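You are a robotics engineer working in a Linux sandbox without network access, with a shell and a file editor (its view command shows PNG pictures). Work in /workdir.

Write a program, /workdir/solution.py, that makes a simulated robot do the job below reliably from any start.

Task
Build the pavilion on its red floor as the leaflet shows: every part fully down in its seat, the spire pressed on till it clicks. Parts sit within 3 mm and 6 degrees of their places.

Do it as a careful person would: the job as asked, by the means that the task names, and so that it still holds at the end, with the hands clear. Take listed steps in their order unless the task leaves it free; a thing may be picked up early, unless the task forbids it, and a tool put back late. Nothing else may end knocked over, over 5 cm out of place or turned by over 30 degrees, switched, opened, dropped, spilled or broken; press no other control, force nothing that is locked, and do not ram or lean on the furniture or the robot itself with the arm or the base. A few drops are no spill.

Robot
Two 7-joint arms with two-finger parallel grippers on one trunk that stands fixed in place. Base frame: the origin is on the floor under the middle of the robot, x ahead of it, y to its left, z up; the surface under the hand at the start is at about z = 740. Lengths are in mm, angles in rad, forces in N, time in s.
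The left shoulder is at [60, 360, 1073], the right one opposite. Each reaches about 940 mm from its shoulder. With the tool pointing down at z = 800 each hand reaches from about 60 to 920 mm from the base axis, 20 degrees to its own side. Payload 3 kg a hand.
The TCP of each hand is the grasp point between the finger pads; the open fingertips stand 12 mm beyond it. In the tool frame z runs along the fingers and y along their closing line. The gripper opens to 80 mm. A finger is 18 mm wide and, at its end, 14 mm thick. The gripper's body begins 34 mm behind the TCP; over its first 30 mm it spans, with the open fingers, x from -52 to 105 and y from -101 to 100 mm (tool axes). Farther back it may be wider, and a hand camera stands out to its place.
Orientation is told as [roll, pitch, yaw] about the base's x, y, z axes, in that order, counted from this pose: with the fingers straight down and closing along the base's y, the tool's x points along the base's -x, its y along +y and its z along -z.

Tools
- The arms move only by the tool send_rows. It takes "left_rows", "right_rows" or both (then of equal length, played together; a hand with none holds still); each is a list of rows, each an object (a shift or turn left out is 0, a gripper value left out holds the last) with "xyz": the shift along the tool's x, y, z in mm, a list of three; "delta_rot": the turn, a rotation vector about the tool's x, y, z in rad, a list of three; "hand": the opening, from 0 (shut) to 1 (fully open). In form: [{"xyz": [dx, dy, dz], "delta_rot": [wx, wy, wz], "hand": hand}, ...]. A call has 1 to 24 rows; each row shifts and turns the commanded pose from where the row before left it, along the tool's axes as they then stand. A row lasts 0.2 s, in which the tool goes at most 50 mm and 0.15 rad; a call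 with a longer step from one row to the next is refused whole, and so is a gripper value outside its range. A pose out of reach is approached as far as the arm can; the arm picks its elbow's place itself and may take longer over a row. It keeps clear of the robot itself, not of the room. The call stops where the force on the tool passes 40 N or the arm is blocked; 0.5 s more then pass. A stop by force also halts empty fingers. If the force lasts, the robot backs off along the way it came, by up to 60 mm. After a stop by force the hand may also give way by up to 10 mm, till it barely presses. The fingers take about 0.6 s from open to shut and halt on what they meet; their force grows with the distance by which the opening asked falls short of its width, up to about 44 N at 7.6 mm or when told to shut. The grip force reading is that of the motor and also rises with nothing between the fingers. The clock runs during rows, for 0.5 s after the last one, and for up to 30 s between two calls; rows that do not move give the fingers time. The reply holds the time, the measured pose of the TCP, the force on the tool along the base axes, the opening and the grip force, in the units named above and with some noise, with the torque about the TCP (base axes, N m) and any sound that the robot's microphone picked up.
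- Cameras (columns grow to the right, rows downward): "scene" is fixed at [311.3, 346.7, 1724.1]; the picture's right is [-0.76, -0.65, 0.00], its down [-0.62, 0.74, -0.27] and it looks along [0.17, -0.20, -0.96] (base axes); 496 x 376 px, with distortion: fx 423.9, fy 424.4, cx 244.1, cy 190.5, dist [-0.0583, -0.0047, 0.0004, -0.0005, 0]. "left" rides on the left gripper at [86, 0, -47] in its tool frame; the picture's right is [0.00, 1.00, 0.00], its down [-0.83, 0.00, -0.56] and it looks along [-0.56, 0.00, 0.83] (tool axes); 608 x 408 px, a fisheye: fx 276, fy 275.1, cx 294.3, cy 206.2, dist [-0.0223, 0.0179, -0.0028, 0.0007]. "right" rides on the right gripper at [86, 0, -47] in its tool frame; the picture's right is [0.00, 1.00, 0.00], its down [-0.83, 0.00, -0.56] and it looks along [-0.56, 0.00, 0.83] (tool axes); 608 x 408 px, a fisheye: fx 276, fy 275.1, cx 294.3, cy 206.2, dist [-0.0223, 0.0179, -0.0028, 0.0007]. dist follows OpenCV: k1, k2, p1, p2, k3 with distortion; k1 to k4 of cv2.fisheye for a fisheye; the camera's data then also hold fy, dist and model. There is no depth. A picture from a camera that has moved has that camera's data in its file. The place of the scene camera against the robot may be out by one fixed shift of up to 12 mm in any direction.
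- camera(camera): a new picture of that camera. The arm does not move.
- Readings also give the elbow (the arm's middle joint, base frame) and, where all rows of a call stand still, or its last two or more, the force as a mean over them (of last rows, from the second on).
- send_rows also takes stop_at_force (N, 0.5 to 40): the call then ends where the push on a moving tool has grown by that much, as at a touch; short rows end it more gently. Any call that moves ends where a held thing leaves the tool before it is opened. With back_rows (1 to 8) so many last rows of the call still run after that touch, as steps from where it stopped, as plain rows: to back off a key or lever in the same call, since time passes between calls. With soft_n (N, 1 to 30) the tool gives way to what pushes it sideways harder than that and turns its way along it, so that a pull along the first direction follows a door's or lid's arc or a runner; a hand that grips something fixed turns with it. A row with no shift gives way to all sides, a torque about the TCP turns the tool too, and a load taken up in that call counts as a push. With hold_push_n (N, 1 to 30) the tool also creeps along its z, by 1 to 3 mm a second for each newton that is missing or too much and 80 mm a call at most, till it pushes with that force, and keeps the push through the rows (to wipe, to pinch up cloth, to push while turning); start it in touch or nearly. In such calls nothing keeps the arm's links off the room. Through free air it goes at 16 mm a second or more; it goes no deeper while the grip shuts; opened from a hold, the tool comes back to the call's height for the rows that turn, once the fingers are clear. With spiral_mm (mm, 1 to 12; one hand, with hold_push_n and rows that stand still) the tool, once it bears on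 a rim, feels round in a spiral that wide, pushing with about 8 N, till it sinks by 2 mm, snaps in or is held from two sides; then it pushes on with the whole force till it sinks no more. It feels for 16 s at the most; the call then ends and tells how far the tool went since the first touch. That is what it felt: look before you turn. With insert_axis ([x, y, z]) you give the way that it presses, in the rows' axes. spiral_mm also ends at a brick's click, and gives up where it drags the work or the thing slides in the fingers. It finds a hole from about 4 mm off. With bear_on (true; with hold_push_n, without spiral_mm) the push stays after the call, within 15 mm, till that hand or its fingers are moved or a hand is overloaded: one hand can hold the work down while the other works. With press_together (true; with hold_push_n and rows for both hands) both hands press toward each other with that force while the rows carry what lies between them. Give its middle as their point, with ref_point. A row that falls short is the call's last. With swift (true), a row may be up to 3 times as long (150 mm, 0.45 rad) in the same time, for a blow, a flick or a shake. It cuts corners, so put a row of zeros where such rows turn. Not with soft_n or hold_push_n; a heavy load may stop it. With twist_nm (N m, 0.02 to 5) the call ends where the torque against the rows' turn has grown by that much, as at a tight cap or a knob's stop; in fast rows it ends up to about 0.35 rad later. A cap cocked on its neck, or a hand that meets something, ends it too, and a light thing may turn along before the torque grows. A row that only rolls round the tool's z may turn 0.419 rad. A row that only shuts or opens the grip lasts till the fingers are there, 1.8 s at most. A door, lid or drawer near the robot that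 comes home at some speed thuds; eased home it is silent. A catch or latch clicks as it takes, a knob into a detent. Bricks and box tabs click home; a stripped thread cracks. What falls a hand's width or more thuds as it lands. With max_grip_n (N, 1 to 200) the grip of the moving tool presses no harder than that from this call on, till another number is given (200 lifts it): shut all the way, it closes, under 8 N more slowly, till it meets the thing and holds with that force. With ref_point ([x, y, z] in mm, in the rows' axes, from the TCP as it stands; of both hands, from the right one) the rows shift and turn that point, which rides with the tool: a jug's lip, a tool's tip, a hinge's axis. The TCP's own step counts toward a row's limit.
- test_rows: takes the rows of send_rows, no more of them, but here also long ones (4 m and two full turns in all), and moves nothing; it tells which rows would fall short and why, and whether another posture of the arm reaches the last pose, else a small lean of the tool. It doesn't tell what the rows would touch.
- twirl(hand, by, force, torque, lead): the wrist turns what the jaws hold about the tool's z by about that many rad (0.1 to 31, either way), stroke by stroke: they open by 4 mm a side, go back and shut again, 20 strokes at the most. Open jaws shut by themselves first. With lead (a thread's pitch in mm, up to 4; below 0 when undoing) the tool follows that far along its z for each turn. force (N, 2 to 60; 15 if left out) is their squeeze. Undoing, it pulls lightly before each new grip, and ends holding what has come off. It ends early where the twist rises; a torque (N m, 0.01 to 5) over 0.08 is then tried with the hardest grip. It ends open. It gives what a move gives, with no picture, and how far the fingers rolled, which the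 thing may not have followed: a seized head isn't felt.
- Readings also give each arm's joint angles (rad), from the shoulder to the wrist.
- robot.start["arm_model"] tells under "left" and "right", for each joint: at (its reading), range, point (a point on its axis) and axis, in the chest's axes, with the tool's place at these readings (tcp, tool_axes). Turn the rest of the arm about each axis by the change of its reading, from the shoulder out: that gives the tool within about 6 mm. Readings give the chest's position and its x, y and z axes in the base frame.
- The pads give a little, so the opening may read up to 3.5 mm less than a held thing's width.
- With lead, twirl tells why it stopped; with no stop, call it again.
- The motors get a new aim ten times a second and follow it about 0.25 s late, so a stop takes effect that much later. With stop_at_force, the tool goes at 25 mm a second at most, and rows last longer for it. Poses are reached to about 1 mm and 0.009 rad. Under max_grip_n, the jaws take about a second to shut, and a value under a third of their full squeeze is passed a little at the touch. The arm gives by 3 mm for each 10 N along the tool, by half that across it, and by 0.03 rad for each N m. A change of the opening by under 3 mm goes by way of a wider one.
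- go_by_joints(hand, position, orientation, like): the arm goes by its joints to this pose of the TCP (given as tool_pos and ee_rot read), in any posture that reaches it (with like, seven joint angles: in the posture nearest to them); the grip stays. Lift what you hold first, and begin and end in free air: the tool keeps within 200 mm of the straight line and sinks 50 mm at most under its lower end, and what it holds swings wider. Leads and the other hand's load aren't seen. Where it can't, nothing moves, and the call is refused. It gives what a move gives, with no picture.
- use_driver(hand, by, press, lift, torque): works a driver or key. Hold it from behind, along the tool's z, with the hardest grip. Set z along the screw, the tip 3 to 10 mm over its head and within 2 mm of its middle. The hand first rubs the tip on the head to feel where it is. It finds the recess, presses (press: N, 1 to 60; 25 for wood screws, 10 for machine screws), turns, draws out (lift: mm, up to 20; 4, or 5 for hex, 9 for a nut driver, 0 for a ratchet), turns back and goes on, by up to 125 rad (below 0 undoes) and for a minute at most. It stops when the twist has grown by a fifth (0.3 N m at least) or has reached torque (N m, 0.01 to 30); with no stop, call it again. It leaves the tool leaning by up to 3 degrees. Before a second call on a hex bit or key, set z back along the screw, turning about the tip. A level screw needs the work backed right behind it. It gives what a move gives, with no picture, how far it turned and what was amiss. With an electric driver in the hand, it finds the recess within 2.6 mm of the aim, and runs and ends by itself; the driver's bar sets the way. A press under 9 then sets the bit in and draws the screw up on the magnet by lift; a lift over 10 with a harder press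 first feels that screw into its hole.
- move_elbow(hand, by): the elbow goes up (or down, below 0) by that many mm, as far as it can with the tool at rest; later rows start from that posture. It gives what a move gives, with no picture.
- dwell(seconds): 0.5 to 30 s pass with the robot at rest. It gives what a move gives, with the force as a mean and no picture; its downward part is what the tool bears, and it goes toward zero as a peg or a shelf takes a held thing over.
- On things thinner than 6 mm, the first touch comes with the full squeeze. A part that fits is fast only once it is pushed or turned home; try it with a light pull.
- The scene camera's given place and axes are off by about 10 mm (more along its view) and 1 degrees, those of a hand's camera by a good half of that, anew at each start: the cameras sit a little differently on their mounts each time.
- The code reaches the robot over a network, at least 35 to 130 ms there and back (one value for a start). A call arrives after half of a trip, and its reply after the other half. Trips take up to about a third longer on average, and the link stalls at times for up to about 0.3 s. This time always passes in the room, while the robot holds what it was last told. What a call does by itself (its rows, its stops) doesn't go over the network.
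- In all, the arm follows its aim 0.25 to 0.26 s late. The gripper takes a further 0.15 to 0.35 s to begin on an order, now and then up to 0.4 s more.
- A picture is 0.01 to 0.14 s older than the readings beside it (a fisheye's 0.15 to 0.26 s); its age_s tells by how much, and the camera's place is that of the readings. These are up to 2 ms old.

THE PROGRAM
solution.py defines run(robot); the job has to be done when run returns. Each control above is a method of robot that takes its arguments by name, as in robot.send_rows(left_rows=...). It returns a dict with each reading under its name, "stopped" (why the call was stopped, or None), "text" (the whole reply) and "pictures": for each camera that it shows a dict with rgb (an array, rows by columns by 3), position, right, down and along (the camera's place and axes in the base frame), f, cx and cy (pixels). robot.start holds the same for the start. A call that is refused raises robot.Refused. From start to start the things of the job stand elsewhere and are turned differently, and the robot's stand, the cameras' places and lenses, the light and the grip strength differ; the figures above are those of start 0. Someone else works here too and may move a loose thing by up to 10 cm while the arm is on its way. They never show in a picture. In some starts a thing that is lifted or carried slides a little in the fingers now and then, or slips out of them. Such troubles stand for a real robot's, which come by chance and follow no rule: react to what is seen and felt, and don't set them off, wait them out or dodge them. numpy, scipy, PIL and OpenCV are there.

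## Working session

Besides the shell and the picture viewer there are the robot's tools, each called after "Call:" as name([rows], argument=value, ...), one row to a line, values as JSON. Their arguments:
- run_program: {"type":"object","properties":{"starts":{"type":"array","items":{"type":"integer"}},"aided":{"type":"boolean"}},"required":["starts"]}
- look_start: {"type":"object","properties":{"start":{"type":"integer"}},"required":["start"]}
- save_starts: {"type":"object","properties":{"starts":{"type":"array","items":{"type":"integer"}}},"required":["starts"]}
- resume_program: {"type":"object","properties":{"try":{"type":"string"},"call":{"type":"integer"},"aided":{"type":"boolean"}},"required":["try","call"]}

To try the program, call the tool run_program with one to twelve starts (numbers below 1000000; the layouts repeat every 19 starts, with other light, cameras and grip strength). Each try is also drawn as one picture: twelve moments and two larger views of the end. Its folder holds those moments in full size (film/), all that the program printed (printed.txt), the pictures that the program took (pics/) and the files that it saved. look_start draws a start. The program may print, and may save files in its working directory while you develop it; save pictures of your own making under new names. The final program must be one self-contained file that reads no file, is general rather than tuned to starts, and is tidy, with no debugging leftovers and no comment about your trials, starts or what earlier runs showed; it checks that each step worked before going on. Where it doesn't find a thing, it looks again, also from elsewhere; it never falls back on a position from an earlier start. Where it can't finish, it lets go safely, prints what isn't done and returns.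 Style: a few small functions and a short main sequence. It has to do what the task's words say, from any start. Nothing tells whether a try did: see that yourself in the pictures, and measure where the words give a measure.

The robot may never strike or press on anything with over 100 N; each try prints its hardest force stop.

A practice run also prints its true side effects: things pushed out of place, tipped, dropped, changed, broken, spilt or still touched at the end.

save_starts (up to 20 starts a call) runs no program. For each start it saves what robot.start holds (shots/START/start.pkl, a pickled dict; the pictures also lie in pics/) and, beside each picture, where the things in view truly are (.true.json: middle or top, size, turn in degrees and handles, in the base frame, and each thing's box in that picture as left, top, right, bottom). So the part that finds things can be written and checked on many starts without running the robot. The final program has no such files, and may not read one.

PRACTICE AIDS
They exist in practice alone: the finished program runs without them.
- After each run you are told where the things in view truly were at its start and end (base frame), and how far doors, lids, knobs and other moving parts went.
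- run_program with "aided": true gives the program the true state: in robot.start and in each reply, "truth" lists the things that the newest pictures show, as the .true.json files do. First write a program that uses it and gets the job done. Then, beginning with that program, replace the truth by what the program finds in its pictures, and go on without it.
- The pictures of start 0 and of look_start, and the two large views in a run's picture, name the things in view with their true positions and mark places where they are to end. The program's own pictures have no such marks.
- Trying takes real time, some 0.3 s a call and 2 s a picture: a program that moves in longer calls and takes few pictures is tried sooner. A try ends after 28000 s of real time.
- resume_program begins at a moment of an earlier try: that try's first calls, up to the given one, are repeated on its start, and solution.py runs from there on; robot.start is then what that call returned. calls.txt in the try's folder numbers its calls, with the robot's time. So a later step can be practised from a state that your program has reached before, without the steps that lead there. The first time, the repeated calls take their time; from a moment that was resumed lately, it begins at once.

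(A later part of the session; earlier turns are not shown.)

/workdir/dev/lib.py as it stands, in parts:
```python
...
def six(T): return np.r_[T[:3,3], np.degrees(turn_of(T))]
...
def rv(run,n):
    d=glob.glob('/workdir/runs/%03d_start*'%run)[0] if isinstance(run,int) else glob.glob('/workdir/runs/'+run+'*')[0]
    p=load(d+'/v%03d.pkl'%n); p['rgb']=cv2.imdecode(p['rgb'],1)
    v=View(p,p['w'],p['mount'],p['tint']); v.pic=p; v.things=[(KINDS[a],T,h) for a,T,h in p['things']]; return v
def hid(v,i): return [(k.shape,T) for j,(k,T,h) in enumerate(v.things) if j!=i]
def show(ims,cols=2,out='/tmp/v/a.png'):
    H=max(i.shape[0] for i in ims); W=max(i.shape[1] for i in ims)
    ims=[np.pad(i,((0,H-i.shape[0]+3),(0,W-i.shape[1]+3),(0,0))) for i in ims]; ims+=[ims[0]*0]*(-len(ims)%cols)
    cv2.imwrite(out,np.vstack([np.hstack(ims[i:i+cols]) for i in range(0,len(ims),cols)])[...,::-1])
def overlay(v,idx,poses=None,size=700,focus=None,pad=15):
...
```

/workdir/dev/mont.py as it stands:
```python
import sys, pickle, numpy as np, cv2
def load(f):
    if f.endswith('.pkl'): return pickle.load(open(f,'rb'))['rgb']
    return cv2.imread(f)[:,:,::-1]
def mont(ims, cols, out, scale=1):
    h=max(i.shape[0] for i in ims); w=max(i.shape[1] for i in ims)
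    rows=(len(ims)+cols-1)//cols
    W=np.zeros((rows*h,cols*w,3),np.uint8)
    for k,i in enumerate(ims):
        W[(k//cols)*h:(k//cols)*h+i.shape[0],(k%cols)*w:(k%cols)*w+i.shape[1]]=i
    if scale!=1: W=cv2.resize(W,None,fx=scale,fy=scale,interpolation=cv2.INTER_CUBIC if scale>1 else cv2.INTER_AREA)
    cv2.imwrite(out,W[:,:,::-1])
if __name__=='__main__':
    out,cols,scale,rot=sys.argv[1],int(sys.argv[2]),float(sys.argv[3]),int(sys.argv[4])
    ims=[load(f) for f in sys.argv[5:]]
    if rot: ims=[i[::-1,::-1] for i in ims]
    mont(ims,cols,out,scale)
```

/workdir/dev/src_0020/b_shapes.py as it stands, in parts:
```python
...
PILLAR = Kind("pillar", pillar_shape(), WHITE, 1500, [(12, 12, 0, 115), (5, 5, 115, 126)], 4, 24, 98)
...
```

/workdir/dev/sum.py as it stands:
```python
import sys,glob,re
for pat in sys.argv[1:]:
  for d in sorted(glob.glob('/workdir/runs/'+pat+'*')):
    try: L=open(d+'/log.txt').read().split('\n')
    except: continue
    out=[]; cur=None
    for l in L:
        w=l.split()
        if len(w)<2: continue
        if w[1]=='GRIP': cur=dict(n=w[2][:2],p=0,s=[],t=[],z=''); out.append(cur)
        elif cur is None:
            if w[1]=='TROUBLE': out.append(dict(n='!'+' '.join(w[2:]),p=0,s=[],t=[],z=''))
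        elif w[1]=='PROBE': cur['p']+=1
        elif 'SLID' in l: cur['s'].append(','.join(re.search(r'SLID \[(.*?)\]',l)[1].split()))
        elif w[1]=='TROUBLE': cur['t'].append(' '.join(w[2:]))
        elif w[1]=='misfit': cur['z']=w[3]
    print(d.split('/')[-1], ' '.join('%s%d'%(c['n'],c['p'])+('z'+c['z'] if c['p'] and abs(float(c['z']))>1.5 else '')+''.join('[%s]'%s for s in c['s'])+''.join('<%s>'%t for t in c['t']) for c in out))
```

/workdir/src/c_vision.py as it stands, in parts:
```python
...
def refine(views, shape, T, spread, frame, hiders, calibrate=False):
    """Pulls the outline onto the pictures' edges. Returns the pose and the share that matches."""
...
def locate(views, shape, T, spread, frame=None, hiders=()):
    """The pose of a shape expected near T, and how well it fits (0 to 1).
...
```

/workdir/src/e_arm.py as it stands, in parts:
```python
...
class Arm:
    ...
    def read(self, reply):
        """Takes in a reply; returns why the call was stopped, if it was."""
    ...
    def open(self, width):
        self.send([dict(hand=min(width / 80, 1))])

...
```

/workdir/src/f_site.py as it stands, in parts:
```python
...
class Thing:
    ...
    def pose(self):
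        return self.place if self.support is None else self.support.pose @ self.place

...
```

Call:
run_program(starts=[57,58,59,61,63,25,70,71,72,73,74,75])

```text
start 57: the program ran to its end; ended at 820 s after 191 calls; force stops 0; side effects: none; picture: runs/028_start57/film.png
truly, at the start (base frame, mm): pavilion floor middle [445.0, 219.0, 754.0], turned -13.0 degrees; foam pillar middle [557.0, 453.0, 811.0], turned -90.0 degrees; foam pillar middle [557.0, 381.0, 811.0], turned -90.0 degrees; foam pillar middle [667.0, 453.0, 811.0], turned -90.0 degrees; foam pillar middle [667.0, 381.0, 811.0], turned -90.0 degrees; foam railing middle [472.0, 452.0, 776.0], turned -90.0 degrees; foam railing middle [472.0, 380.0, 776.0], turned -90.0 degrees; flower urn middle [609.0, 89.0, 776.0], turned 125.0 degrees; pavilion roof middle [409.0, 16.0, 763.0], turned -98.0 degrees; onion dome middle [403.0, -127.0, 770.0], turned -92.0 degrees; spire middle [563.0, -61.0, 758.0], turned -49.0 degrees; drying block middle [557.0, 417.0, 751.0], turned -90.0 degrees; foam ladybird middle [457.0, -285.0, 749.0], turned -90.0 degrees
truly, at the end (base frame, mm): pavilion floor middle [446.0, 219.0, 754.0], turned -13.0 degrees; foam pillar middle [557.0, 453.0, 811.0], turned -90.0 degrees; foam pillar middle [557.0, 381.0, 811.0], turned -90.0 degrees; foam pillar middle [667.0, 453.0, 811.0], turned -90.0 degrees; foam pillar middle [667.0, 381.0, 811.0], turned -90.0 degrees; foam railing middle [472.0, 452.0, 776.0], turned -90.0 degrees; foam railing middle [472.0, 380.0, 776.0], turned -90.0 degrees; flower urn middle [446.0, 219.0, 789.0], turned 127.0 degrees; pavilion roof middle [409.0, 16.0, 763.0], turned -98.0 degrees; onion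 dome middle [403.0, -127.0, 770.0], turned -92.0 degrees; spire middle [563.0, -61.0, 758.0], turned -49.0 degrees; drying block middle [557.0, 417.0, 751.0], turned -90.0 degrees; clock stalk middle [455.0, -500.0, 787.0], turned -90.0 degrees; seed disc middle [457.0, -375.0, 746.0], turned -90.0 degrees; leaf pair middle [372.0, -300.0, 746.0], turned -96.0 degrees; leaflet middle [838.0, 245.0, 873.0], turned -93.0 degrees
Trouble: the hand has no room for the railing
Trouble: the hand has no room for the railing
Trouble: the hand has no room for the railing
Trouble: the hand has no room for the railing
Trouble: the hand has no room for the railing
Trouble: the hand has no room for the railing
Trouble: the hand has no room for the railing
Trouble: the hand has no room for the railing
Not done: the railing and what follows it are not in place
END 819.9 191

start 58: the program ran to its end; ended at 528 s after 327 calls; force stops 0; side effects: none; picture: runs/028_start58/film.png
truly, at the start (base frame, mm): pavilion floor middle [657.0, 224.0, 754.0], turned -142.0 degrees; foam pillar middle [627.0, 471.0, 811.0], turned -97.0 degrees; foam pillar middle [618.0, 400.0, 811.0], turned -97.0 degrees; foam pillar middle [736.0, 457.0, 811.0], turned -97.0 degrees; foam pillar middle [727.0, 386.0, 811.0], turned -97.0 degrees; foam railing middle [543.0, 482.0, 776.0], turned -97.0 degrees; foam railing middle [534.0, 410.0, 776.0], turned -97.0 degrees; flower urn middle [460.0, 260.0, 776.0], turned 124.0 degrees; pavilion roof middle [766.0, -31.0, 763.0], turned 86.0 degrees; onion dome middle [558.0, 55.0, 770.0], turned 79.0 degrees; spire middle [575.0, -13.0, 758.0], turned 131.0 degrees; foam ladybird middle [557.0, -235.0, 749.0], turned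 -90.0 degrees; drying block middle [623.0, 435.0, 751.0], turned -97.0 degrees; leaf pair middle [472.0, -250.0, 746.0], turned -96.0 degrees; large petal ring middle [702.0, -240.0, 745.0], turned -82.0 degrees; seed disc middle [557.0, -325.0, 746.0], turned -90.0 degrees
truly, at the end (base frame, mm): pavilion floor middle [659.0, 222.0, 754.0], turned -142.0 degrees; foam pillar middle [732.0, 213.0, 816.0], turned -53.0 degrees; foam pillar middle [586.0, 232.0, 816.0], turned -52.0 degrees; foam pillar middle [650.0, 149.0, 816.0], turned -52.0 degrees; foam pillar middle [669.0, 295.0, 816.0], turned -51.0 degrees; foam railing middle [701.0, 254.0, 781.0], turned -142.0 degrees; foam railing middle [618.0, 191.0, 781.0], turned -143.0 degrees; flower urn middle [659.0, 223.0, 789.0], turned 119.0 degrees; pavilion roof middle [660.0, 223.0, 891.0], turned 38.0 degrees; onion dome middle [661.0, 222.0, 932.0], turned 116.0 degrees; spire middle [661.0, 222.0, 970.0], turned 123.0 degrees; leaflet middle [936.0, 314.0, 873.0], turned -103.0 degrees; drying block middle [623.0, 435.0, 751.0], turned -97.0 degrees; clock stalk middle [555.0, -450.0, 787.0], turned -90.0 degrees
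The pavilion is built.
END 527.7 327

start 59: the program ran to its end; ended at 1705 s after 466 calls; force stops 0; side effects: none; picture: runs/028_start59/film.png
truly, at the start (base frame, mm): pavilion floor middle [650.0, 234.0, 754.0], turned -174.0 degrees; foam pillar middle [633.0, 502.0, 811.0], turned -123.0 degrees; foam pillar middle [594.0, 442.0, 811.0], turned -123.0 degrees; foam pillar middle [725.0, 442.0, 811.0], turned -123.0 degrees; foam pillar middle [686.0, 382.0, 811.0], turned -123.0 degrees; foam railing middle [562.0, 548.0, 776.0], turned -123.0 degrees; foam railing middle [523.0, 488.0, 776.0], turned -123.0 degrees; flower urn middle [461.0, 137.0, 776.0], turned 94.0 degrees; pavilion roof middle [721.0, 19.0, 763.0], turned -111.0 degrees; onion dome middle [501.0, 7.0, 770.0], turned -140.0 degrees; spire middle [560.0, 72.0, 758.0], turned 116.0 degrees; drying block middle [613.0, 472.0, 751.0], turned -123.0 degrees; foam ladybird middle [557.0, -185.0, 749.0], turned -90.0 degrees; large petal ring middle [702.0, -190.0, 745.0], turned -82.0 degrees; leaf pair middle [472.0, -200.0, 746.0], turned -96.0 degrees; seed disc middle [557.0, -275.0, 746.0], turned -90.0 degrees
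truly, at the end (base frame, mm): pavilion floor middle [649.0, 234.0, 754.0], turned -174.0 degrees; foam pillar middle [633.0, 502.0, 811.0], turned -123.0 degrees; foam pillar middle [603.0, 436.0, 811.0], turned -123.0 degrees; foam pillar middle [725.0, 442.0, 811.0], turned -123.0 degrees; foam pillar middle [696.0, 291.0, 816.0], turned -174.0 degrees; foam railing middle [701.0, 240.0, 781.0], turned 6.0 degrees; foam railing middle [597.0, 229.0, 781.0], turned -174.0 degrees; flower urn middle [649.0, 233.0, 789.0], turned 70.0 degrees; pavilion roof middle [721.0, 19.0, 763.0], turned -111.0 degrees; onion dome middle [501.0, 7.0, 770.0], turned -140.0 degrees; spire middle [560.0, 72.0, 758.0], turned 116.0 degrees
Trouble: the pillar is not where it was
Trouble: the pillar is not to be found
Trouble: the pillar is not to be found
Trouble: the pillar is not to be found
Trouble: the pillar is not to be found
Trouble: the pillar is not to be found
Trouble: the pillar is not to be found
Trouble: the pillar is not to be found
Not done: the pillar and what follows it are not in place
END 1705.2 466

start 61: the program ran to its end; ended at 526 s after 318 calls; force stops 0; side effects: none; picture: runs/028_start61/film.png
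truly, at the start (base frame, mm): pavilion floor middle [705.0, 204.0, 754.0], turned -80.0 degrees; foam pillar middle [696.0, 448.0, 811.0], turned -83.0 degrees; foam pillar middle [705.0, 377.0, 811.0], turned -83.0 degrees; foam pillar middle [806.0, 462.0, 811.0], turned -83.0 degrees; foam pillar middle [814.0, 390.0, 811.0], turned -83.0 degrees; foam railing middle [612.0, 438.0, 776.0], turned -83.0 degrees; foam railing middle [621.0, 367.0, 776.0], turned -83.0 degrees; flower urn middle [569.0, 141.0, 776.0], turned 104.0 degrees; pavilion roof middle [773.0, -32.0, 763.0], turned 49.0 degrees; onion dome middle [595.0, -197.0, 770.0], turned 177.0 degrees; spire middle [632.0, -16.0, 758.0], turned 140.0 degrees; foam ladybird middle [607.0, -285.0, 749.0], turned -90.0 degrees; leaf pair middle [522.0, -300.0, 746.0], turned -96.0 degrees; large petal ring middle [752.0, -290.0, 745.0], turned -82.0 degrees; seed disc middle [607.0, -375.0, 746.0], turned -90.0 degrees; drying block middle [701.0, 413.0, 751.0], turned -83.0 degrees
truly, at the end (base frame, mm): pavilion floor middle [706.0, 203.0, 754.0], turned -80.0 degrees; foam pillar middle [766.0, 162.0, 816.0], turned 10.0 degrees; foam pillar middle [646.0, 245.0, 816.0], turned -80.0 degrees; foam pillar middle [748.0, 263.0, 816.0], turned 10.0 degrees; foam pillar middle [664.0, 143.0, 816.0], turned -80.0 degrees; foam railing middle [697.0, 254.0, 781.0], turned -80.0 degrees; foam railing middle [715.0, 152.0, 781.0], turned -80.0 degrees; flower urn middle [707.0, 203.0, 789.0], turned 99.0 degrees; pavilion roof middle [706.0, 204.0, 891.0], turned 10.0 degrees; onion dome middle [706.0, 204.0, 932.0], turned -128.0 degrees; spire middle [706.0, 204.0, 970.0], turned 135.0 degrees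; drying block middle [701.0, 413.0, 751.0], turned -83.0 degrees; leaflet middle [1006.0, 77.0, 873.0], turned -90.0 degrees
The pavilion is built.
END 525.8 316

start 63: the program ran to its end; ended at 654 s after 376 calls; force stops 0; side effects: none; picture: runs/028_start63/film.png
truly, at the start (base frame, mm): pavilion floor middle [630.0, 171.0, 754.0], turned -92.0 degrees; foam pillar middle [655.0, 397.0, 811.0], turned -102.0 degrees; foam pillar middle [640.0, 327.0, 811.0], turned -102.0 degrees; foam pillar middle [762.0, 375.0, 811.0], turned -102.0 degrees; foam pillar middle [748.0, 304.0, 811.0], turned -102.0 degrees; foam railing middle [571.0, 415.0, 776.0], turned -102.0 degrees; foam railing middle [557.0, 344.0, 776.0], turned -102.0 degrees; flower urn middle [445.0, 313.0, 776.0], turned -11.0 degrees; pavilion roof middle [746.0, -24.0, 763.0], turned -103.0 degrees; onion dome middle [472.0, 93.0, 770.0], turned 135.0 degrees; spire middle [586.0, -3.0, 758.0], turned 83.0 degrees; drying block middle [647.0, 362.0, 751.0], turned -102.0 degrees; foam ladybird middle [557.0, -285.0, 749.0], turned -90.0 degrees; leaf pair middle [472.0, -300.0, 746.0], turned -96.0 degrees; large petal ring middle [702.0, -290.0, 745.0], turned -82.0 degrees; seed disc middle [557.0, -375.0, 746.0], turned -90.0 degrees
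truly, at the end (base frame, mm): pavilion floor middle [630.0, 171.0, 754.0], turned -92.0 degrees; foam pillar middle [684.0, 221.0, 816.0], turned -92.0 degrees; foam pillar middle [576.0, 120.0, 816.0], turned -92.0 degrees; foam pillar middle [681.0, 117.0, 816.0], turned -92.0 degrees; foam pillar middle [580.0, 225.0, 816.0], turned 89.0 degrees; foam railing middle [631.0, 223.0, 781.0], turned 88.0 degrees; foam railing middle [629.0, 119.0, 781.0], turned -92.0 degrees; flower urn middle [631.0, 171.0, 789.0], turned -11.0 degrees; pavilion roof middle [631.0, 170.0, 891.0], turned -92.0 degrees; onion dome middle [632.0, 169.0, 932.0], turned 161.0 degrees; spire middle [632.0, 169.0, 970.0], turned 81.0 degrees; drying block middle [648.0, 377.0, 751.0], turned -105.0 degrees; leaflet middle [961.0, 152.0, 873.0], turned -94.0 degrees; leaf pair middle [472.0, -300.0, 746.0], turned -96.0 degrees; clock stalk middle [555.0, -500.0, 787.0], turned -90.0 degrees; seed disc middle [557.0, -375.0, 746.0], turned -90.0 degrees
Trouble: the railing slipped out of the fingers
The pavilion is built.
END 653.9 376

start 25: the program ran to its end; ended at 571 s after 336 calls; force stops 0; side effects: none; picture: runs/028_start25/film.png
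truly, at the start (base frame, mm): pavilion floor middle [630.0, 171.0, 754.0], turned -92.0 degrees; foam pillar middle [655.0, 397.0, 811.0], turned -102.0 degrees; foam pillar middle [640.0, 327.0, 811.0], turned -102.0 degrees; foam pillar middle [762.0, 375.0, 811.0], turned -102.0 degrees; foam pillar middle [748.0, 304.0, 811.0], turned -102.0 degrees; foam railing middle [571.0, 415.0, 776.0], turned -102.0 degrees; foam railing middle [557.0, 344.0, 776.0], turned -102.0 degrees; flower urn middle [445.0, 313.0, 776.0], turned -11.0 degrees; pavilion roof middle [746.0, -24.0, 763.0], turned -103.0 degrees; onion dome middle [472.0, 93.0, 770.0], turned 135.0 degrees; spire middle [586.0, -3.0, 758.0], turned 83.0 degrees; drying block middle [647.0, 362.0, 751.0], turned -102.0 degrees; leaf pair middle [472.0, -300.0, 746.0], turned -96.0 degrees; foam ladybird middle [557.0, -285.0, 749.0], turned -90.0 degrees
truly, at the end (base frame, mm): pavilion floor middle [631.0, 172.0, 754.0], turned -93.0 degrees; foam pillar middle [686.0, 222.0, 816.0], turned -93.0 degrees; foam pillar middle [577.0, 122.0, 816.0], turned -93.0 degrees; foam pillar middle [681.0, 118.0, 816.0], turned -92.0 degrees; foam pillar middle [581.0, 226.0, 816.0], turned 88.0 degrees; foam railing middle [634.0, 224.0, 781.0], turned -93.0 degrees; foam railing middle [629.0, 120.0, 781.0], turned -93.0 degrees; flower urn middle [631.0, 173.0, 789.0], turned -14.0 degrees; pavilion roof middle [632.0, 171.0, 891.0], turned -92.0 degrees; onion dome middle [633.0, 170.0, 932.0], turned 163.0 degrees; spire middle [633.0, 170.0, 970.0], turned 84.0 degrees; drying block middle [649.0, 375.0, 751.0], turned -105.0 degrees; leaflet middle [961.0, 152.0, 873.0], turned -94.0 degrees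; leaf pair middle [472.0, -300.0, 746.0], turned -96.0 degrees; clock stalk middle [555.0, -500.0, 787.0], turned -90.0 degrees; seed disc middle [557.0, -375.0, 746.0], turned -90.0 degrees
The pavilion is built.
END 571.0 336

start 70: the program ran to its end; ended at 619 s after 357 calls; force stops 0; side effects: none; picture: runs/028_start70/film.png
truly, at the start (base frame, mm): pavilion floor middle [556.0, 235.0, 754.0], turned -72.0 degrees; foam pillar middle [570.0, 464.0, 811.0], turned -91.0 degrees; foam pillar middle [568.0, 392.0, 811.0], turned -91.0 degrees; foam pillar middle [680.0, 462.0, 811.0], turned -91.0 degrees; foam pillar middle [678.0, 390.0, 811.0], turned -91.0 degrees; foam railing middle [485.0, 466.0, 776.0], turned -91.0 degrees; foam railing middle [483.0, 394.0, 776.0], turned -91.0 degrees; flower urn middle [346.0, 51.0, 776.0], turned 168.0 degrees; pavilion roof middle [483.0, -61.0, 763.0], turned -82.0 degrees; onion dome middle [391.0, 162.0, 770.0], turned -32.0 degrees; spire middle [617.0, -34.0, 758.0], turned 156.0 degrees; drying block middle [569.0, 428.0, 751.0], turned -91.0 degrees; large petal ring middle [602.0, -290.0, 745.0], turned -82.0 degrees; foam ladybird middle [457.0, -285.0, 749.0], turned -90.0 degrees
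truly, at the end (base frame, mm): pavilion floor middle [548.0, 225.0, 754.0], turned -72.0 degrees; foam pillar middle [582.0, 290.0, 816.0], turned 107.0 degrees; foam pillar middle [514.0, 159.0, 816.0], turned -72.0 degrees; foam pillar middle [613.0, 191.0, 816.0], turned 17.0 degrees; foam pillar middle [482.0, 259.0, 816.0], turned -73.0 degrees; foam railing middle [531.0, 274.0, 781.0], turned 108.0 degrees; foam railing middle [564.0, 175.0, 781.0], turned -72.0 degrees; flower urn middle [547.0, 224.0, 789.0], turned 174.0 degrees; pavilion roof middle [548.0, 225.0, 891.0], turned -72.0 degrees; onion dome middle [548.0, 225.0, 932.0], turned -59.0 degrees; spire middle [548.0, 225.0, 970.0], turned 159.0 degrees; drying block middle [576.0, 406.0, 751.0], turned -88.0 degrees; clock stalk middle [455.0, -500.0, 787.0], turned -90.0 degrees; leaflet middle [875.0, 235.0, 873.0], turned -91.0 degrees; seed disc middle [457.0, -375.0, 746.0], turned -90.0 degrees; leaf pair middle [372.0, -300.0, 746.0], turned -96.0 degrees
The pavilion is built.
END 618.5 357

start 71: the program ran to its end; ended at 561 s after 326 calls; force stops 0; side effects: none; picture: runs/028_start71/film.png
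truly, at the start (base frame, mm): pavilion floor middle [754.0, 181.0, 754.0], turned -180.0 degrees; foam pillar middle [588.0, 437.0, 811.0], turned -81.0 degrees; foam pillar middle [599.0, 365.0, 811.0], turned -81.0 degrees; foam pillar middle [697.0, 453.0, 811.0], turned -81.0 degrees; foam pillar middle [708.0, 382.0, 811.0], turned -81.0 degrees; foam railing middle [504.0, 424.0, 776.0], turned -81.0 degrees; foam railing middle [515.0, 353.0, 776.0], turned -81.0 degrees; flower urn middle [549.0, -219.0, 776.0], turned 89.0 degrees; pavilion roof middle [569.0, -14.0, 763.0], turned -28.0 degrees; onion dome middle [536.0, 249.0, 770.0], turned -17.0 degrees; spire middle [617.0, -156.0, 758.0], turned -44.0 degrees; drying block middle [594.0, 401.0, 751.0], turned -81.0 degrees; foam ladybird middle [557.0, -285.0, 749.0], turned -90.0 degrees; leaf pair middle [472.0, -300.0, 746.0], turned -96.0 degrees; large petal ring middle [702.0, -290.0, 745.0], turned -82.0 degrees; seed disc middle [557.0, -375.0, 746.0], turned -90.0 degrees
truly, at the end (base frame, mm): pavilion floor middle [745.0, 181.0, 754.0], turned -179.0 degrees; foam pillar middle [797.0, 234.0, 816.0], turned -89.0 degrees; foam pillar middle [694.0, 129.0, 816.0], turned -90.0 degrees; foam pillar middle [692.0, 233.0, 816.0], turned 180.0 degrees; foam pillar middle [798.0, 130.0, 816.0], turned -90.0 degrees; foam railing middle [693.0, 180.0, 781.0], turned -180.0 degrees; foam railing middle [797.0, 182.0, 781.0], turned 0.0 degrees; flower urn middle [744.0, 181.0, 789.0], turned 79.0 degrees; pavilion roof middle [746.0, 181.0, 891.0], turned 0.0 degrees; onion dome middle [746.0, 181.0, 932.0], turned 13.0 degrees; spire middle [746.0, 181.0, 970.0], turned -19.0 degrees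; leaflet middle [952.0, 191.0, 873.0], turned -90.0 degrees; drying block middle [594.0, 401.0, 751.0], turned -81.0 degrees; leaf pair middle [472.0, -300.0, 746.0], turned -96.0 degrees; clock stalk middle [555.0, -500.0, 787.0], turned -90.0 degrees; seed disc middle [557.0, -375.0, 746.0], turned -90.0 degrees
The pavilion is built.
END 560.8 326

start 72: the program ran to its end; ended at 615 s after 340 calls; force stops 0; side effects: none; picture: runs/028_start72/film.png
truly, at the start (base frame, mm): pavilion floor middle [718.0, 249.0, 754.0], turned -26.0 degrees; foam pillar middle [617.0, 511.0, 811.0], turned -90.0 degrees; foam pillar middle [617.0, 439.0, 811.0], turned -90.0 degrees; foam pillar middle [727.0, 512.0, 811.0], turned -90.0 degrees; foam pillar middle [727.0, 440.0, 811.0], turned -90.0 degrees; foam railing middle [532.0, 511.0, 776.0], turned -90.0 degrees; foam railing middle [532.0, 439.0, 776.0], turned -90.0 degrees; flower urn middle [539.0, 227.0, 776.0], turned 11.0 degrees; pavilion roof middle [672.0, -34.0, 763.0], turned 30.0 degrees; onion dome middle [547.0, 141.0, 770.0], turned -99.0 degrees; spire middle [468.0, 246.0, 758.0], turned -91.0 degrees; drying block middle [617.0, 475.0, 751.0], turned -90.0 degrees
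truly, at the end (base frame, mm): pavilion floor middle [718.0, 249.0, 754.0], turned -26.0 degrees; foam pillar middle [788.0, 273.0, 816.0], turned 64.0 degrees; foam pillar middle [649.0, 225.0, 816.0], turned -116.0 degrees; foam pillar middle [694.0, 318.0, 816.0], turned 153.0 degrees; foam pillar middle [742.0, 179.0, 816.0], turned -116.0 degrees; foam railing middle [671.0, 272.0, 781.0], turned 154.0 degrees; foam railing middle [765.0, 226.0, 781.0], turned -26.0 degrees; flower urn middle [718.0, 249.0, 789.0], turned 16.0 degrees; pavilion roof middle [718.0, 248.0, 891.0], turned 64.0 degrees; onion dome middle [719.0, 248.0, 932.0], turned -80.0 degrees; spire middle [719.0, 248.0, 970.0], turned -86.0 degrees; leaflet middle [958.0, 204.0, 873.0], turned -94.0 degrees; drying block middle [620.0, 460.0, 751.0], turned -85.0 degrees; clock stalk middle [555.0, -450.0, 787.0], turned -90.0 degrees
The pavilion is built.
END 614.9 340

start 73: the program ran to its end; ended at 509 s after 308 calls; force stops 0; side effects: none; picture: runs/028_start73/film.png
truly, at the start (base frame, mm): pavilion floor middle [722.0, 188.0, 754.0], turned 22.0 degrees; foam pillar middle [635.0, 450.0, 811.0], turned -83.0 degrees; foam pillar middle [644.0, 379.0, 811.0], turned -83.0 degrees; foam pillar middle [744.0, 463.0, 811.0], turned -83.0 degrees; foam pillar middle [753.0, 392.0, 811.0], turned -83.0 degrees; foam railing middle [551.0, 440.0, 776.0], turned -83.0 degrees; foam railing middle [559.0, 369.0, 776.0], turned -83.0 degrees; flower urn middle [508.0, -173.0, 776.0], turned 143.0 degrees; pavilion roof middle [675.0, -41.0, 763.0], turned 116.0 degrees; onion dome middle [517.0, 240.0, 770.0], turned 173.0 degrees; spire middle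 [508.0, -77.0, 758.0], turned -51.0 degrees; leaflet middle [954.0, 81.0, 873.0], turned -91.0 degrees; large petal ring middle [702.0, -290.0, 745.0], turned -82.0 degrees; foam ladybird middle [557.0, -285.0, 749.0], turned -90.0 degrees; drying block middle [639.0, 414.0, 751.0], turned -83.0 degrees; leaf pair middle [472.0, -300.0, 746.0], turned -96.0 degrees
truly, at the end (base frame, mm): pavilion floor middle [724.0, 187.0, 754.0], turned 23.0 degrees; foam pillar middle [697.0, 119.0, 816.0], turned -69.0 degrees; foam pillar middle [753.0, 256.0, 816.0], turned -68.0 degrees; foam pillar middle [793.0, 159.0, 816.0], turned -68.0 degrees; foam pillar middle [657.0, 215.0, 816.0], turned -67.0 degrees; foam railing middle [772.0, 207.0, 781.0], turned -157.0 degrees; foam railing middle [677.0, 167.0, 781.0], turned -158.0 degrees; flower urn middle [724.0, 187.0, 789.0], turned 151.0 degrees; pavilion roof middle [724.0, 187.0, 891.0], turned 112.0 degrees; onion dome middle [725.0, 188.0, 932.0], turned 150.0 degrees; spire middle [725.0, 188.0, 970.0], turned -44.0 degrees; leaflet middle [954.0, 81.0, 873.0], turned -91.0 degrees; drying block middle [639.0, 414.0, 751.0], turned -83.0 degrees; leaf pair middle [472.0, -300.0, 746.0], turned -96.0 degrees; clock stalk middle [555.0, -500.0, 787.0], turned -90.0 degrees; seed disc middle [557.0, -375.0, 746.0], turned -90.0 degrees
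The pavilion is built.
END 509.2 308

start 74: the program ran to its end; ended at 512 s after 307 calls; force stops 0; side effects: none; picture: runs/028_start74/film.png
truly, at the start (base frame, mm): pavilion floor middle [672.0, 247.0, 754.0], turned -158.0 degrees; foam pillar middle [680.0, 486.0, 811.0], turned -82.0 degrees; foam pillar middle [690.0, 415.0, 811.0], turned -82.0 degrees; foam pillar middle [788.0, 502.0, 811.0], turned -82.0 degrees; foam pillar middle [799.0, 431.0, 811.0], turned -82.0 degrees; foam railing middle [596.0, 474.0, 776.0], turned -82.0 degrees; foam railing middle [606.0, 403.0, 776.0], turned -82.0 degrees; flower urn middle [524.0, 18.0, 776.0], turned 176.0 degrees; pavilion roof middle [798.0, -38.0, 763.0], turned -164.0 degrees; onion dome middle [501.0, 228.0, 770.0], turned -157.0 degrees; spire middle [673.0, -26.0, 758.0], turned 117.0 degrees; foam ladybird middle [607.0, -235.0, 749.0], turned -90.0 degrees; large petal ring middle [752.0, -240.0, 745.0], turned -82.0 degrees; leaf pair middle [522.0, -250.0, 746.0], turned -96.0 degrees; seed disc middle [607.0, -325.0, 746.0], turned -90.0 degrees; drying block middle [685.0, 451.0, 751.0], turned -82.0 degrees
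truly, at the end (base frame, mm): pavilion floor middle [672.0, 247.0, 754.0], turned -158.0 degrees; foam pillar middle [644.0, 179.0, 816.0], turned -68.0 degrees; foam pillar middle [701.0, 315.0, 816.0], turned -68.0 degrees; foam pillar middle [740.0, 218.0, 816.0], turned -68.0 degrees; foam pillar middle [605.0, 276.0, 816.0], turned -67.0 degrees; foam railing middle [721.0, 266.0, 781.0], turned -158.0 degrees; foam railing middle [625.0, 227.0, 781.0], turned -158.0 degrees; flower urn middle [672.0, 247.0, 789.0], turned -176.0 degrees; pavilion roof middle [673.0, 246.0, 891.0], turned -158.0 degrees; onion dome middle [672.0, 247.0, 932.0], turned 166.0 degrees; spire middle [672.0, 247.0, 970.0], turned 125.0 degrees; drying block middle [685.0, 451.0, 751.0], turned -82.0 degrees; leaflet middle [1005.0, 273.0, 873.0], turned -90.0 degrees
The pavilion is built.
END 511.7 307

start 75: the program ran to its end; ended at 523 s after 315 calls; force stops 0; side effects: none; picture: runs/028_start75/film.png
truly, at the start (base frame, mm): pavilion floor middle [513.0, 172.0, 754.0], turned 79.0 degrees; foam pillar middle [488.0, 411.0, 811.0], turned -84.0 degrees; foam pillar middle [496.0, 339.0, 811.0], turned -84.0 degrees; foam pillar middle [598.0, 422.0, 811.0], turned -84.0 degrees; foam pillar middle [605.0, 351.0, 811.0], turned -84.0 degrees; foam railing middle [404.0, 402.0, 776.0], turned -84.0 degrees; foam railing middle [411.0, 330.0, 776.0], turned -84.0 degrees; flower urn middle [356.0, -148.0, 776.0], turned 82.0 degrees; pavilion roof middle [666.0, -83.0, 763.0], turned 80.0 degrees; onion dome middle [451.0, -68.0, 770.0], turned -166.0 degrees; spire middle [421.0, 48.0, 758.0], turned 123.0 degrees; drying block middle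 [492.0, 375.0, 751.0], turned -84.0 degrees; leaflet middle [836.0, 273.0, 873.0], turned -87.0 degrees; large petal ring middle [602.0, -290.0, 745.0], turned -82.0 degrees
truly, at the end (base frame, mm): pavilion floor middle [514.0, 168.0, 754.0], turned 78.0 degrees; foam pillar middle [554.0, 107.0, 816.0], turned 78.0 degrees; foam pillar middle [473.0, 230.0, 816.0], turned -103.0 degrees; foam pillar middle [576.0, 208.0, 816.0], turned -102.0 degrees; foam pillar middle [452.0, 128.0, 816.0], turned -103.0 degrees; foam railing middle [524.0, 220.0, 781.0], turned -102.0 degrees; foam railing middle [502.0, 117.0, 781.0], turned -102.0 degrees; flower urn middle [514.0, 168.0, 789.0], turned 84.0 degrees; pavilion roof middle [514.0, 168.0, 891.0], turned 79.0 degrees; onion dome middle [515.0, 168.0, 932.0], turned -115.0 degrees; spire middle [515.0, 168.0, 970.0], turned 126.0 degrees; drying block middle [492.0, 375.0, 751.0], turned -84.0 degrees; clock stalk middle [455.0, -500.0, 787.0], turned -90.0 degrees; seed disc middle [457.0, -375.0, 746.0], turned -90.0 degrees; leaf pair middle [372.0, -300.0, 746.0], turned -96.0 degrees; leaflet middle [836.0, 273.0, 873.0], turned -87.0 degrees
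The pavilion is built.
END 522.6 315
```

```bash
cd /workdir; python3 dev/sum.py 028 | cut -c1-420; echo; sed -n 1,60p runs/028_start57/log.txt | cut -c1-170 | grep -v swing | head -40
```

```text
028_start25 ur1 ra0 ra1 ra1 pi1 pi1 pi1 pi1 ro1 do1 sp1
028_start57 ur1 ra0<the hand has no room for the railing> ra0<the hand has no room for the railing> ra0<the hand has no room for the railing> ra0<the hand has no room for the railing> ra0<the hand has no room for the railing> ra0<the hand has no room for the railing> ra0<the hand has no room for the railing> ra0<the hand has no room for the railing><the railing and what follows it are not in place>
028_start58 ur1 ra4 ra1 pi1 pi1 pi1[0.1,0.7,2.6] pi1 ro1 do1 sp1
028_start59 ur1 ra1 ra1 pi1 pi0<the pillar is not where it was><the pillar is not to be found><the pillar is not to be found><the pillar is not to be found><the pillar is not to be found><the pillar is not to be found><the pillar is not to be found><the pillar is not to be found><the pillar and what follows it are not in place>
028_start61 ur1 ra2 ra1 pi1 pi1 pi1 pi1 ro1 do1 sp1
028_start63 ur1 ra0 ra2 ra0<the railing slipped out of the fingers> ra1[0.3,0.,2.2] pi1 pi1 pi1 pi1 ro1 do1[3.1,-0.,0.8] sp1
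028_start70 ur1 ur0 ra0 ra1 ra1 pi1 pi1 pi1 pi1 ro1 do1 sp1
028_start71 ur1 ur0 ra1 ra1 pi1[1.,-0.2,3.8] pi1 pi1 pi1 ro1 do1 sp1
028_start72 ur1 ra0 ra1 ra1 pi1 pi1 pi1 pi1[0.3,0.5,2.1] ro1 do1 sp1
028_start73 ur1 ra1 ra1 pi1 pi1 pi1 pi1 ro1 do1 sp1
028_start74 ur1 ra1 ra1 pi1 pi1 pi1 pi1 ro1 do1 sp1
028_start75 ur1 ra1 ra1[0.3,0.1,1.2] pi2 pi1 pi1[0.4,-0.1,3.5] pi1 ro1[0.1,-0.1,1.2] do1z2.6[-1.,0.,-0.3] sp1

  36 mount 8 0.90 [445.1 219.0 740.0|0.0 0.0 167.3] [-1.7 -0.7 -4.5|-0.0 0.3 0.7]
  36 find floor True [445.0 218.9 740.0|0.0 0.0 167.2]
  36 find block True [556.8 416.7 740.0|0.0 0.0 -89.7]
  36 find urn True [609.3 89.0 740.0|0.0 0.0 0.0]
  36 find roof True [409.2 16.0 740.0|0.0 0.0 81.9]
  70 find dome True [402.4 -126.5 740.0|0.0 0.0 -0.5]
  70 find spire True [562.7 -61.0 740.0|0.0 0.0 0.0]
  70 GRIP urn 0.7 at [609.3  89.  740. ] tilt 0 h [ 0.  0. 47.] yaw,pitch [15.  11.5  0. ]
  86   v11 spot urn 0.76 d [-0.2  0.1  0.   0.   0.   0. ] [609.1  89.1 740. ]
  89   v12 spot urn 0.81 d [-0.2  0.   0.   0.   0.   0. ] [608.9  89.1 740. ]
  93   v13 spot urn 0.82 d [ 0.4 -0.1  0.   0.   0.   0. ] [609.3  89.  740. ]
  98   closed 34.4 [-0.4 -0.2 -0.1]
  98   v14 spot urn 0.92 d [-0.4 -0.3  0.   0.   0.   0. ] [608.9  88.7 740. ]
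 101   v15 held urn
 105   v16 held urn
 105   v16 spot floor 0.95 d [-0.   0.2  0.   0.   0.   0. ] [445.  219.1 740. ]
 105   misfit 0.69 34.9 0.003 [ 0.7 -0.1]
 108   v17 held urn
 108   v17 spot floor 0.90 d [ 0.1 -0.1  0.   0.   0.   0. ] [445.1 219.  740. ]
 108   misfit 0.55 11.1 0.003 [-0.5 -0.1]
 111   v18 held urn
 111   v18 spot floor 0.88 d [0.3 0.1 0.  0.  0.  0. ] [445.4 219.1 740. ]
 111   misfit 0.16 0.5 0.003 [-0.2 -0. ]
 114   PROBE F [ 0.3 -0.2  0.2] [ 0.3 -0.2 -0.3]
 117   REPLY the force on the tool changed by a [] F [0.1 0.  0.9] w 34.4
 117   misfit 0.88 0.0 0.002 [-0.9 -0. ]
 120   v19 spot urn 0.75 d [ 1.1  0.   0.   0.   0.  -0. ] [446.5 219.2 753. ]
 120 ROOM [('block', array([ 19.8, -19.8,   0. ]))]
 120 GRIP railing 127.7 at [471.9 380.2 748. ] tilt 0 h [ 0.  0. 47.] yaw,pitch [-89.7  57.3   0. ]
 120 TROUBLE the hand has no room for the railing
 169 find floor True [445.5 219.3 740.0|0.0 0.0 167.2]
 169 find block True [556.7 416.9 740.0|0.0 0.0 -89.7]
 169 find roof True [409.2 15.8 740.0|0.0 0.0 81.9]
 182 find dome True [402.3 -126.5 740.0|0.0 0.0 -1.8]
 182 find spire True [562.8 -61.3 740.0|0.0 0.0 0.0]
 182   spots [[474.0, 380.0, 787.0], [445.0, 371.0, 815.0]]
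 215    standing_fits [26, 27, 28] ('0.47', '[472.1 379.4 740.0|0.0 0.0 90.1]')
 215    toppled_fits [26, 27, 28] ('0.84', '[472.0 380.4 747.7|0.3 0.1 -89.9]')
 215 SEEK railing [471.9 380.1 748. ] tilt 0
```

```bash
cd /workdir && grep -n -m1 -B14 -A50 TROUBLE runs/028_start59/log.txt | cut -c1-170 | grep -v swing; grep -n -m1 -B8 -A45 TROUBLE runs/028_start63/log.txt | cut -c1-170 | grep -v swing
```

```text
111- 225   misfit 0.50 34.9 0.004 [ 0.3 -0.4]
112- 228   v46 held pillar
113- 228   v46 spot floor 0.95 d [ 0.1 -0.1  0.   0.   0.  -0. ] [648.7 233.8 740. ]
114- 228   misfit 0.48 10.6 0.004 [0.3 0.3]
115- 231   v47 held pillar
116- 231   v47 spot floor 0.86 d [ 0.  -0.   0.   0.   0.   0.1] [648.7 233.8 740. ]
117- 231   misfit 0.22 0.5 0.004 [0.2 0. ]
118- 234   PROBE F [-0.1 -0.6 -0.1] [-0.1 -0.   0.1]
119- 237   REPLY the force on the tool changed by a [] F [ 0.   0.3 -0.4] w 17.6
120- 237   misfit 0.96 -0.1 0.001 [-0.5 -0.8]
121- 240   v48 spot pillar 0.70 d [ 0.  -0.1  0.   0.   0.  -1.2] [695.2 290.7 753. ]
122- 240 GRIP pillar 0.1 at [593.7 441.4 748. ] tilt 0 h [ 0.  0. 98.] yaw,pitch [12.1 -0.   0. ]
124- 246   v49 spot pillar 0.26 d [-0.2 -5.9  0.   0.   0.   4.7] [593.5 435.5 748. ]
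125: 246 TROUBLE the pillar is not where it was
130- 262 find floor True [648.5 233.9 740.0|0.0 0.0 5.9]
135- 279 find block True [613.3 471.7 740.0|-0.0 -0.0 -123.0]
136- 279 find roof True [720.1 19.0 740.0|0.0 0.0 69.3]
141- 294 find dome True [500.7 6.3 740.0|0.0 0.0 -1.8]
142- 294 find spire True [559.1 72.2 740.0|0.0 0.0 -0.0]
143- 294   spots [[616.0, 431.0, 861.0]]
147- 337    standing_fits [58, 59, 60] ('0.23', '[600.9 430.1 762.0|0.0 0.0 87.0]')
148- 337    toppled_fits [58, 59, 60] ('0.34', '[593.0 441.3 756.6|10.2 5.5 59.7]')
149- 337   spots [[293.0, 478.0, 784.0], [336.0, 563.0, 778.0], [330.0, 455.0, 860.0], [308.0, 286.0, 877.0]]
153- 376    standing_fits [61, 62, 63] ('0.19', '[333.3 524.0 740.0|0.0 0.0 7.4]')
154- 376    toppled_fits [61, 62, 63]
156- 389    standing_fits [64] ('0.18', '[285.0 594.2 740.0|0.0 0.0 -0.3]')
157- 389    toppled_fits [64] ('0.20', '[314.0 476.8 755.2|-54.4 73.6 85.0]')
161- 408    standing_fits [65, 66, 67] ('0.18', '[326.6 408.1 740.0|0.0 0.0 10.0]')
162- 408    toppled_fits [65, 66, 67]
166- 438    standing_fits [68, 69, 70] ('0.12', '[266.5 304.7 740.0|0.0 0.0 -1.1]')
167- 438    toppled_fits [68, 69, 70]
168- 438 TROUBLE the pillar is not to be found
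173- 468 find floor True [648.6 233.9 740.0|0.0 0.0 5.9]
174- 468 find block True [613.4 471.7 740.0|-0.0 -0.0 -122.9]
175- 468 find roof True [720.3 19.0 740.0|0.0 0.0 69.3]
98- 233   v38 spot railing 1.00 d [-0.3  0.2  0.   0.   0.   0. ] [575.7 433.2 748. ]
99- 236   v39 spot railing 0.95 d [-0.2  0.   0.   0.   0.  -0. ] [575.4 433.2 748. ]
100- 239   v40 spot railing 0.92 d [-0.1  0.1  0.   0.   0.   0.2] [575.3 433.3 748. ]
101- 243   closed 9.7 [-0.1  0.6 -0.9]
102- 243   v41 spot railing 0.94 d [0.4 0.7 0.  0.  0.  0.5] [575.7 434.1 748. ]
103- 247   REPLY the held thing left the tool; the  [] F [-0.5 -0.2  0.8] w 0.0
104: 247 TROUBLE the railing slipped out of the fingers
109- 265 find floor True [631.0 170.7 740.0|0.0 0.0 88.3]
110- 265 find block True [648.5 376.2 740.0|-0.0 -0.0 -105.3]
111- 265 find roof True [745.8 -24.6 740.0|0.0 0.0 77.0]
112- 265 find dome True [472.2 92.6 740.0|0.0 0.0 -0.1]
113- 265 find spire True [586.3 -3.1 740.0|0.0 0.0 0.0]
114- 265   spots [[573.0, 430.0, 791.0]]
120- 293    standing_fits [47, 48, 49] ('0.58', '[575.4 433.1 740.0|0.0 0.0 75.4]')
121- 293    toppled_fits [47, 48, 49] ('0.80', '[575.6 432.6 747.2|-0.4 -0.7 -104.5]')
122- 293 SEEK railing [575.5 433.1 748. ] tilt 0
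123- 293 ROOM []
124- 293 GRIP railing 2.8 at [575.5 433.1 748. ] tilt 0 h [ 0. -0. 47.] yaw,pitch [-14.5  -0.   -0. ]
126- 314   v50 spot railing 0.99 d [-0.2  0.2  0.   0.   0.  -0.1] [575.3 433.3 748. ]
127- 316   v51 spot railing 0.96 d [-0.3  0.3  0.   0.   0.   0.1] [575.  433.6 748. ]
128- 319   v52 spot railing 0.93 d [-0.4 -0.1  0.   0.   0.   0.2] [574.6 433.5 748. ]
129- 323   closed 9.8 [-0.5 -0.2  0.3]
130- 323   v53 spot railing 0.94 d [-0.1 -0.3  0.   0.   0.   0. ] [574.5 433.2 748. ]
131- 326   v54 held railing
136- 336   v55 held railing SLID [0.3 0.  2.2] [-0.   0.1  0.1]
137- 336   v55 spot floor 0.96 d [ 0.1 -0.   0.   0.   0.  -0.1] [631.2 170.7 740. ]
138- 336   misfit 0.78 33.0 0.005 [0.6 0.5]
139- 339   v56 held railing
140- 339   v56 spot floor 0.93 d [-0.3  0.1  0.   0.   0.   0. ] [630.9 170.7 740. ]
141- 339   misfit 0.26 10.5 0.005 [ 0.2 -0.1]
142- 341   v57 held railing
143- 341   v57 spot floor 0.91 d [-0.  -0.4  0.   0.   0.   0. ] [630.9 170.4 740. ]
144- 341   misfit 0.39 1.0 0.005 [ 0.4 -0.1]
145- 344   PROBE F [ 0.2  0.4 -0.1] [ 0.3 -0.5 -0.1]
146- 346   REPLY the force on the tool changed by a [] F [ 1.  -0.3  0.4] w 9.8
147- 346   misfit 0.59 0.7 0.004 [ 0.2 -0.6]
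148- 349   v58 spot railing 1.00 d [-0.5  0.6  0.   0.   0.  -0.2] [632. 223. 753.]
149- 349 GRIP pillar 0.1 at [745.1 312.5 748. ] tilt 0 h [ 0.  0. 98.] yaw,pitch [-150.3   -0.     0. ]
```

```bash
cd /workdir && cat > /tmp/a.py <<'E'
exec(open('/workdir/dev/lib.py').read())
ims=[]
for n in (49,58,59,60):
    v=rv('028_start59',n); ims.append(cv2.resize(v.pic['rgb'][::-1,::-1],None,fx=1.2,fy=1.2,interpolation=cv2.INTER_CUBIC))
show(ims)
E
python3 /tmp/a.py
```

```text
(no output)
```

View /tmp/v/a.png

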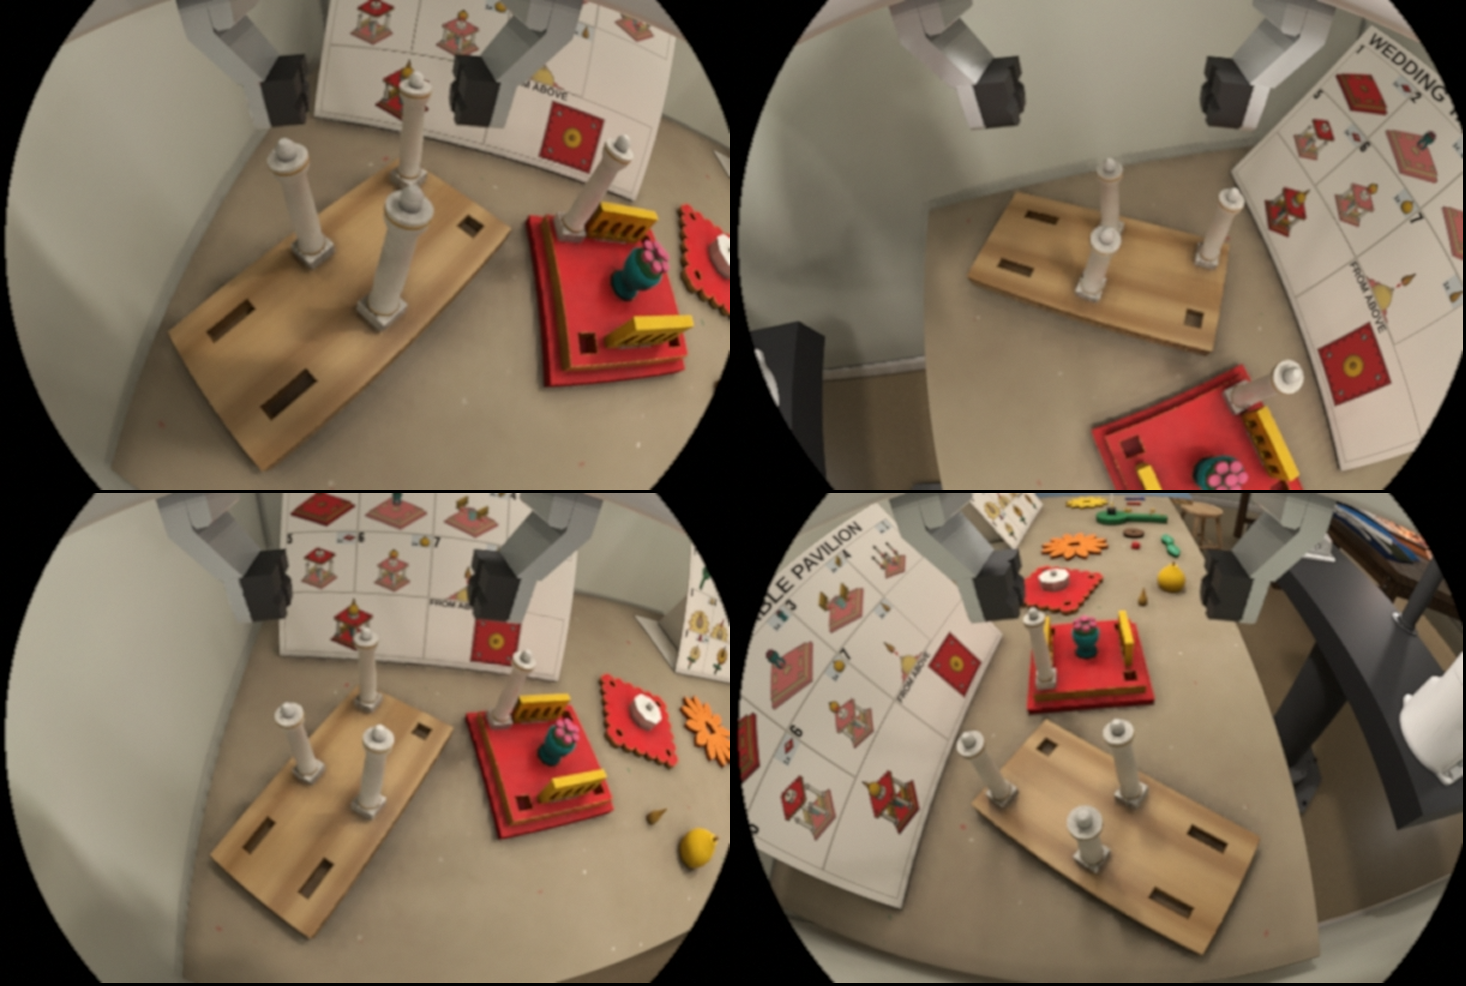

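```bash
cd /workdir && sed -n 84,124p runs/028_start59/log.txt | cut -c1-150 | grep -E "GRIP|swing|closed|v4[0-9] spot p"; cat > /tmp/a.py <<'E'
exec(open('/workdir/dev/lib.py').read())
v=rv('028_start59',49); i=min(range(8,12),key=lambda i:np.linalg.norm(v.things[i][1][:2,3]-(594,442))); T0=v.things[i][1]; print(i,six(T0))
ims=[]
for n in (1,4,21,30,38,39,40,41,42,43,44,48,49,58,59,60):
    v=rv('028_start59',n)
    if n<9: v.mount=rv('028_start59',49).mount; v.rgb=v.pic['rgb']/(255*np.float32(rv('028_start59',49).pic['tint'])); H=()
    else: H=hid(v,i)
    F=pose(T0[:3,3]+(0,0,14))
    T,f=locate([v],PILLAR.shape,T0,np.array([2,2,2,.22,.22,.1]),F,H); _,f0=refine([v],PILLAR.shape,T0,[1,1,0,0,0,.03],F,H)
    print(n,'%.2f %.2f'%(f0,f),T[:3,3],T[:3,2])
    if n in (39,43,49,59): ims.append(overlay(v,[i],size=450,pad=30))
show(ims,4)
E
python3 /tmp/a.py
```

```text
 185   swing [701.6 239.5 865.1] err 0.5
 199 GRIP pillar 0.1 at [686.  381.6 748. ] tilt 0 h [ 0.  0. 98.] yaw,pitch [102.1  -0.    0. ]
 204   swing [686.  381.6 936. ] err 1.9
 204   v40 spot pillar 0.70 d [ 0.2 -0.1  0.   0.   0.   0.5] [686.2 381.5 748. ]
 208   v41 spot pillar 0.78 d [-0.3  0.   0.   0.   0.  -0.2] [685.8 381.5 748. ]
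 212   v42 spot pillar 0.88 d [-0.1  0.6  0.   0.   0.  -0.6] [685.7 382.1 748. ]
 216   closed 17.6 [ 1.2 -0.8 -0.6]
 216   v43 spot pillar 0.95 d [ 0.1 -0.4  0.   0.   0.   0.1] [685.8 381.7 748. ]
 222   swing [686.3 382.5 967.1] err 0.2
 224   swing [696.1 290.4 967.1] err 0.6
 225   swing [696.1 290.4 916.6] err 0.3
 240   v48 spot pillar 0.70 d [ 0.  -0.1  0.   0.   0.  -1.2] [695.2 290.7 753. ]
 240 GRIP pillar 0.1 at [593.7 441.4 748. ] tilt 0 h [ 0.  0. 98.] yaw,pitch [12.1 -0.   0. ]
 246   swing [593.7 441.4 936. ] err 0.2
 246   v49 spot pillar 0.26 d [-0.2 -5.9  0.   0.   0.   4.7] [593.5 435.5 748. ]
9 [ 593.66  441.41  748.     -0.     -0.   -122.92]
1 0.61 0.63 [593.05 440.41 747.72] [0.01 0.01 1.  ]
4 0.67 0.66 [595.79 445.31 748.44] [-0.02 -0.03  1.  ]
21 0.00 0.00 [593.66 441.41 748.  ] [0. 0. 1.]
30 0.00 0.00 [593.66 441.41 748.  ] [0. 0. 1.]
38 0.00 0.00 [593.66 441.41 748.  ] [0. 0. 1.]
39 0.00 0.00 [593.66 441.41 748.  ] [0. 0. 1.]
40 0.30 0.69 [592.46 442.48 748.53] [ 0.16 -0.1   0.98]
41 0.48 0.70 [590.82 444.78 749.77] [ 0.2  -0.18  0.96]
42 0.80 0.90 [592.95 441.4  748.63] [0.06 0.01 1.  ]
43 0.45 0.79 [592.69 441.02 748.81] [0.07 0.01 1.  ]
44 0.29 0.68 [589.49 445.96 750.61] [ 0.18 -0.13  0.97]
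48 0.22 0.71 [591.77 442.39 749.44] [ 0.16 -0.1   0.98]
49 0.19 0.75 [591.71 441.81 750.55] [ 0.15 -0.1   0.98]
58 0.22 0.58 [592.2  441.79 749.34] [ 0.16 -0.1   0.98]
59 0.16 0.68 [594.97 441.47 750.05] [ 0.12 -0.09  0.99]
60 0.22 0.41 [590.41 441.74 749.18] [ 0.2  -0.2   0.96]
```

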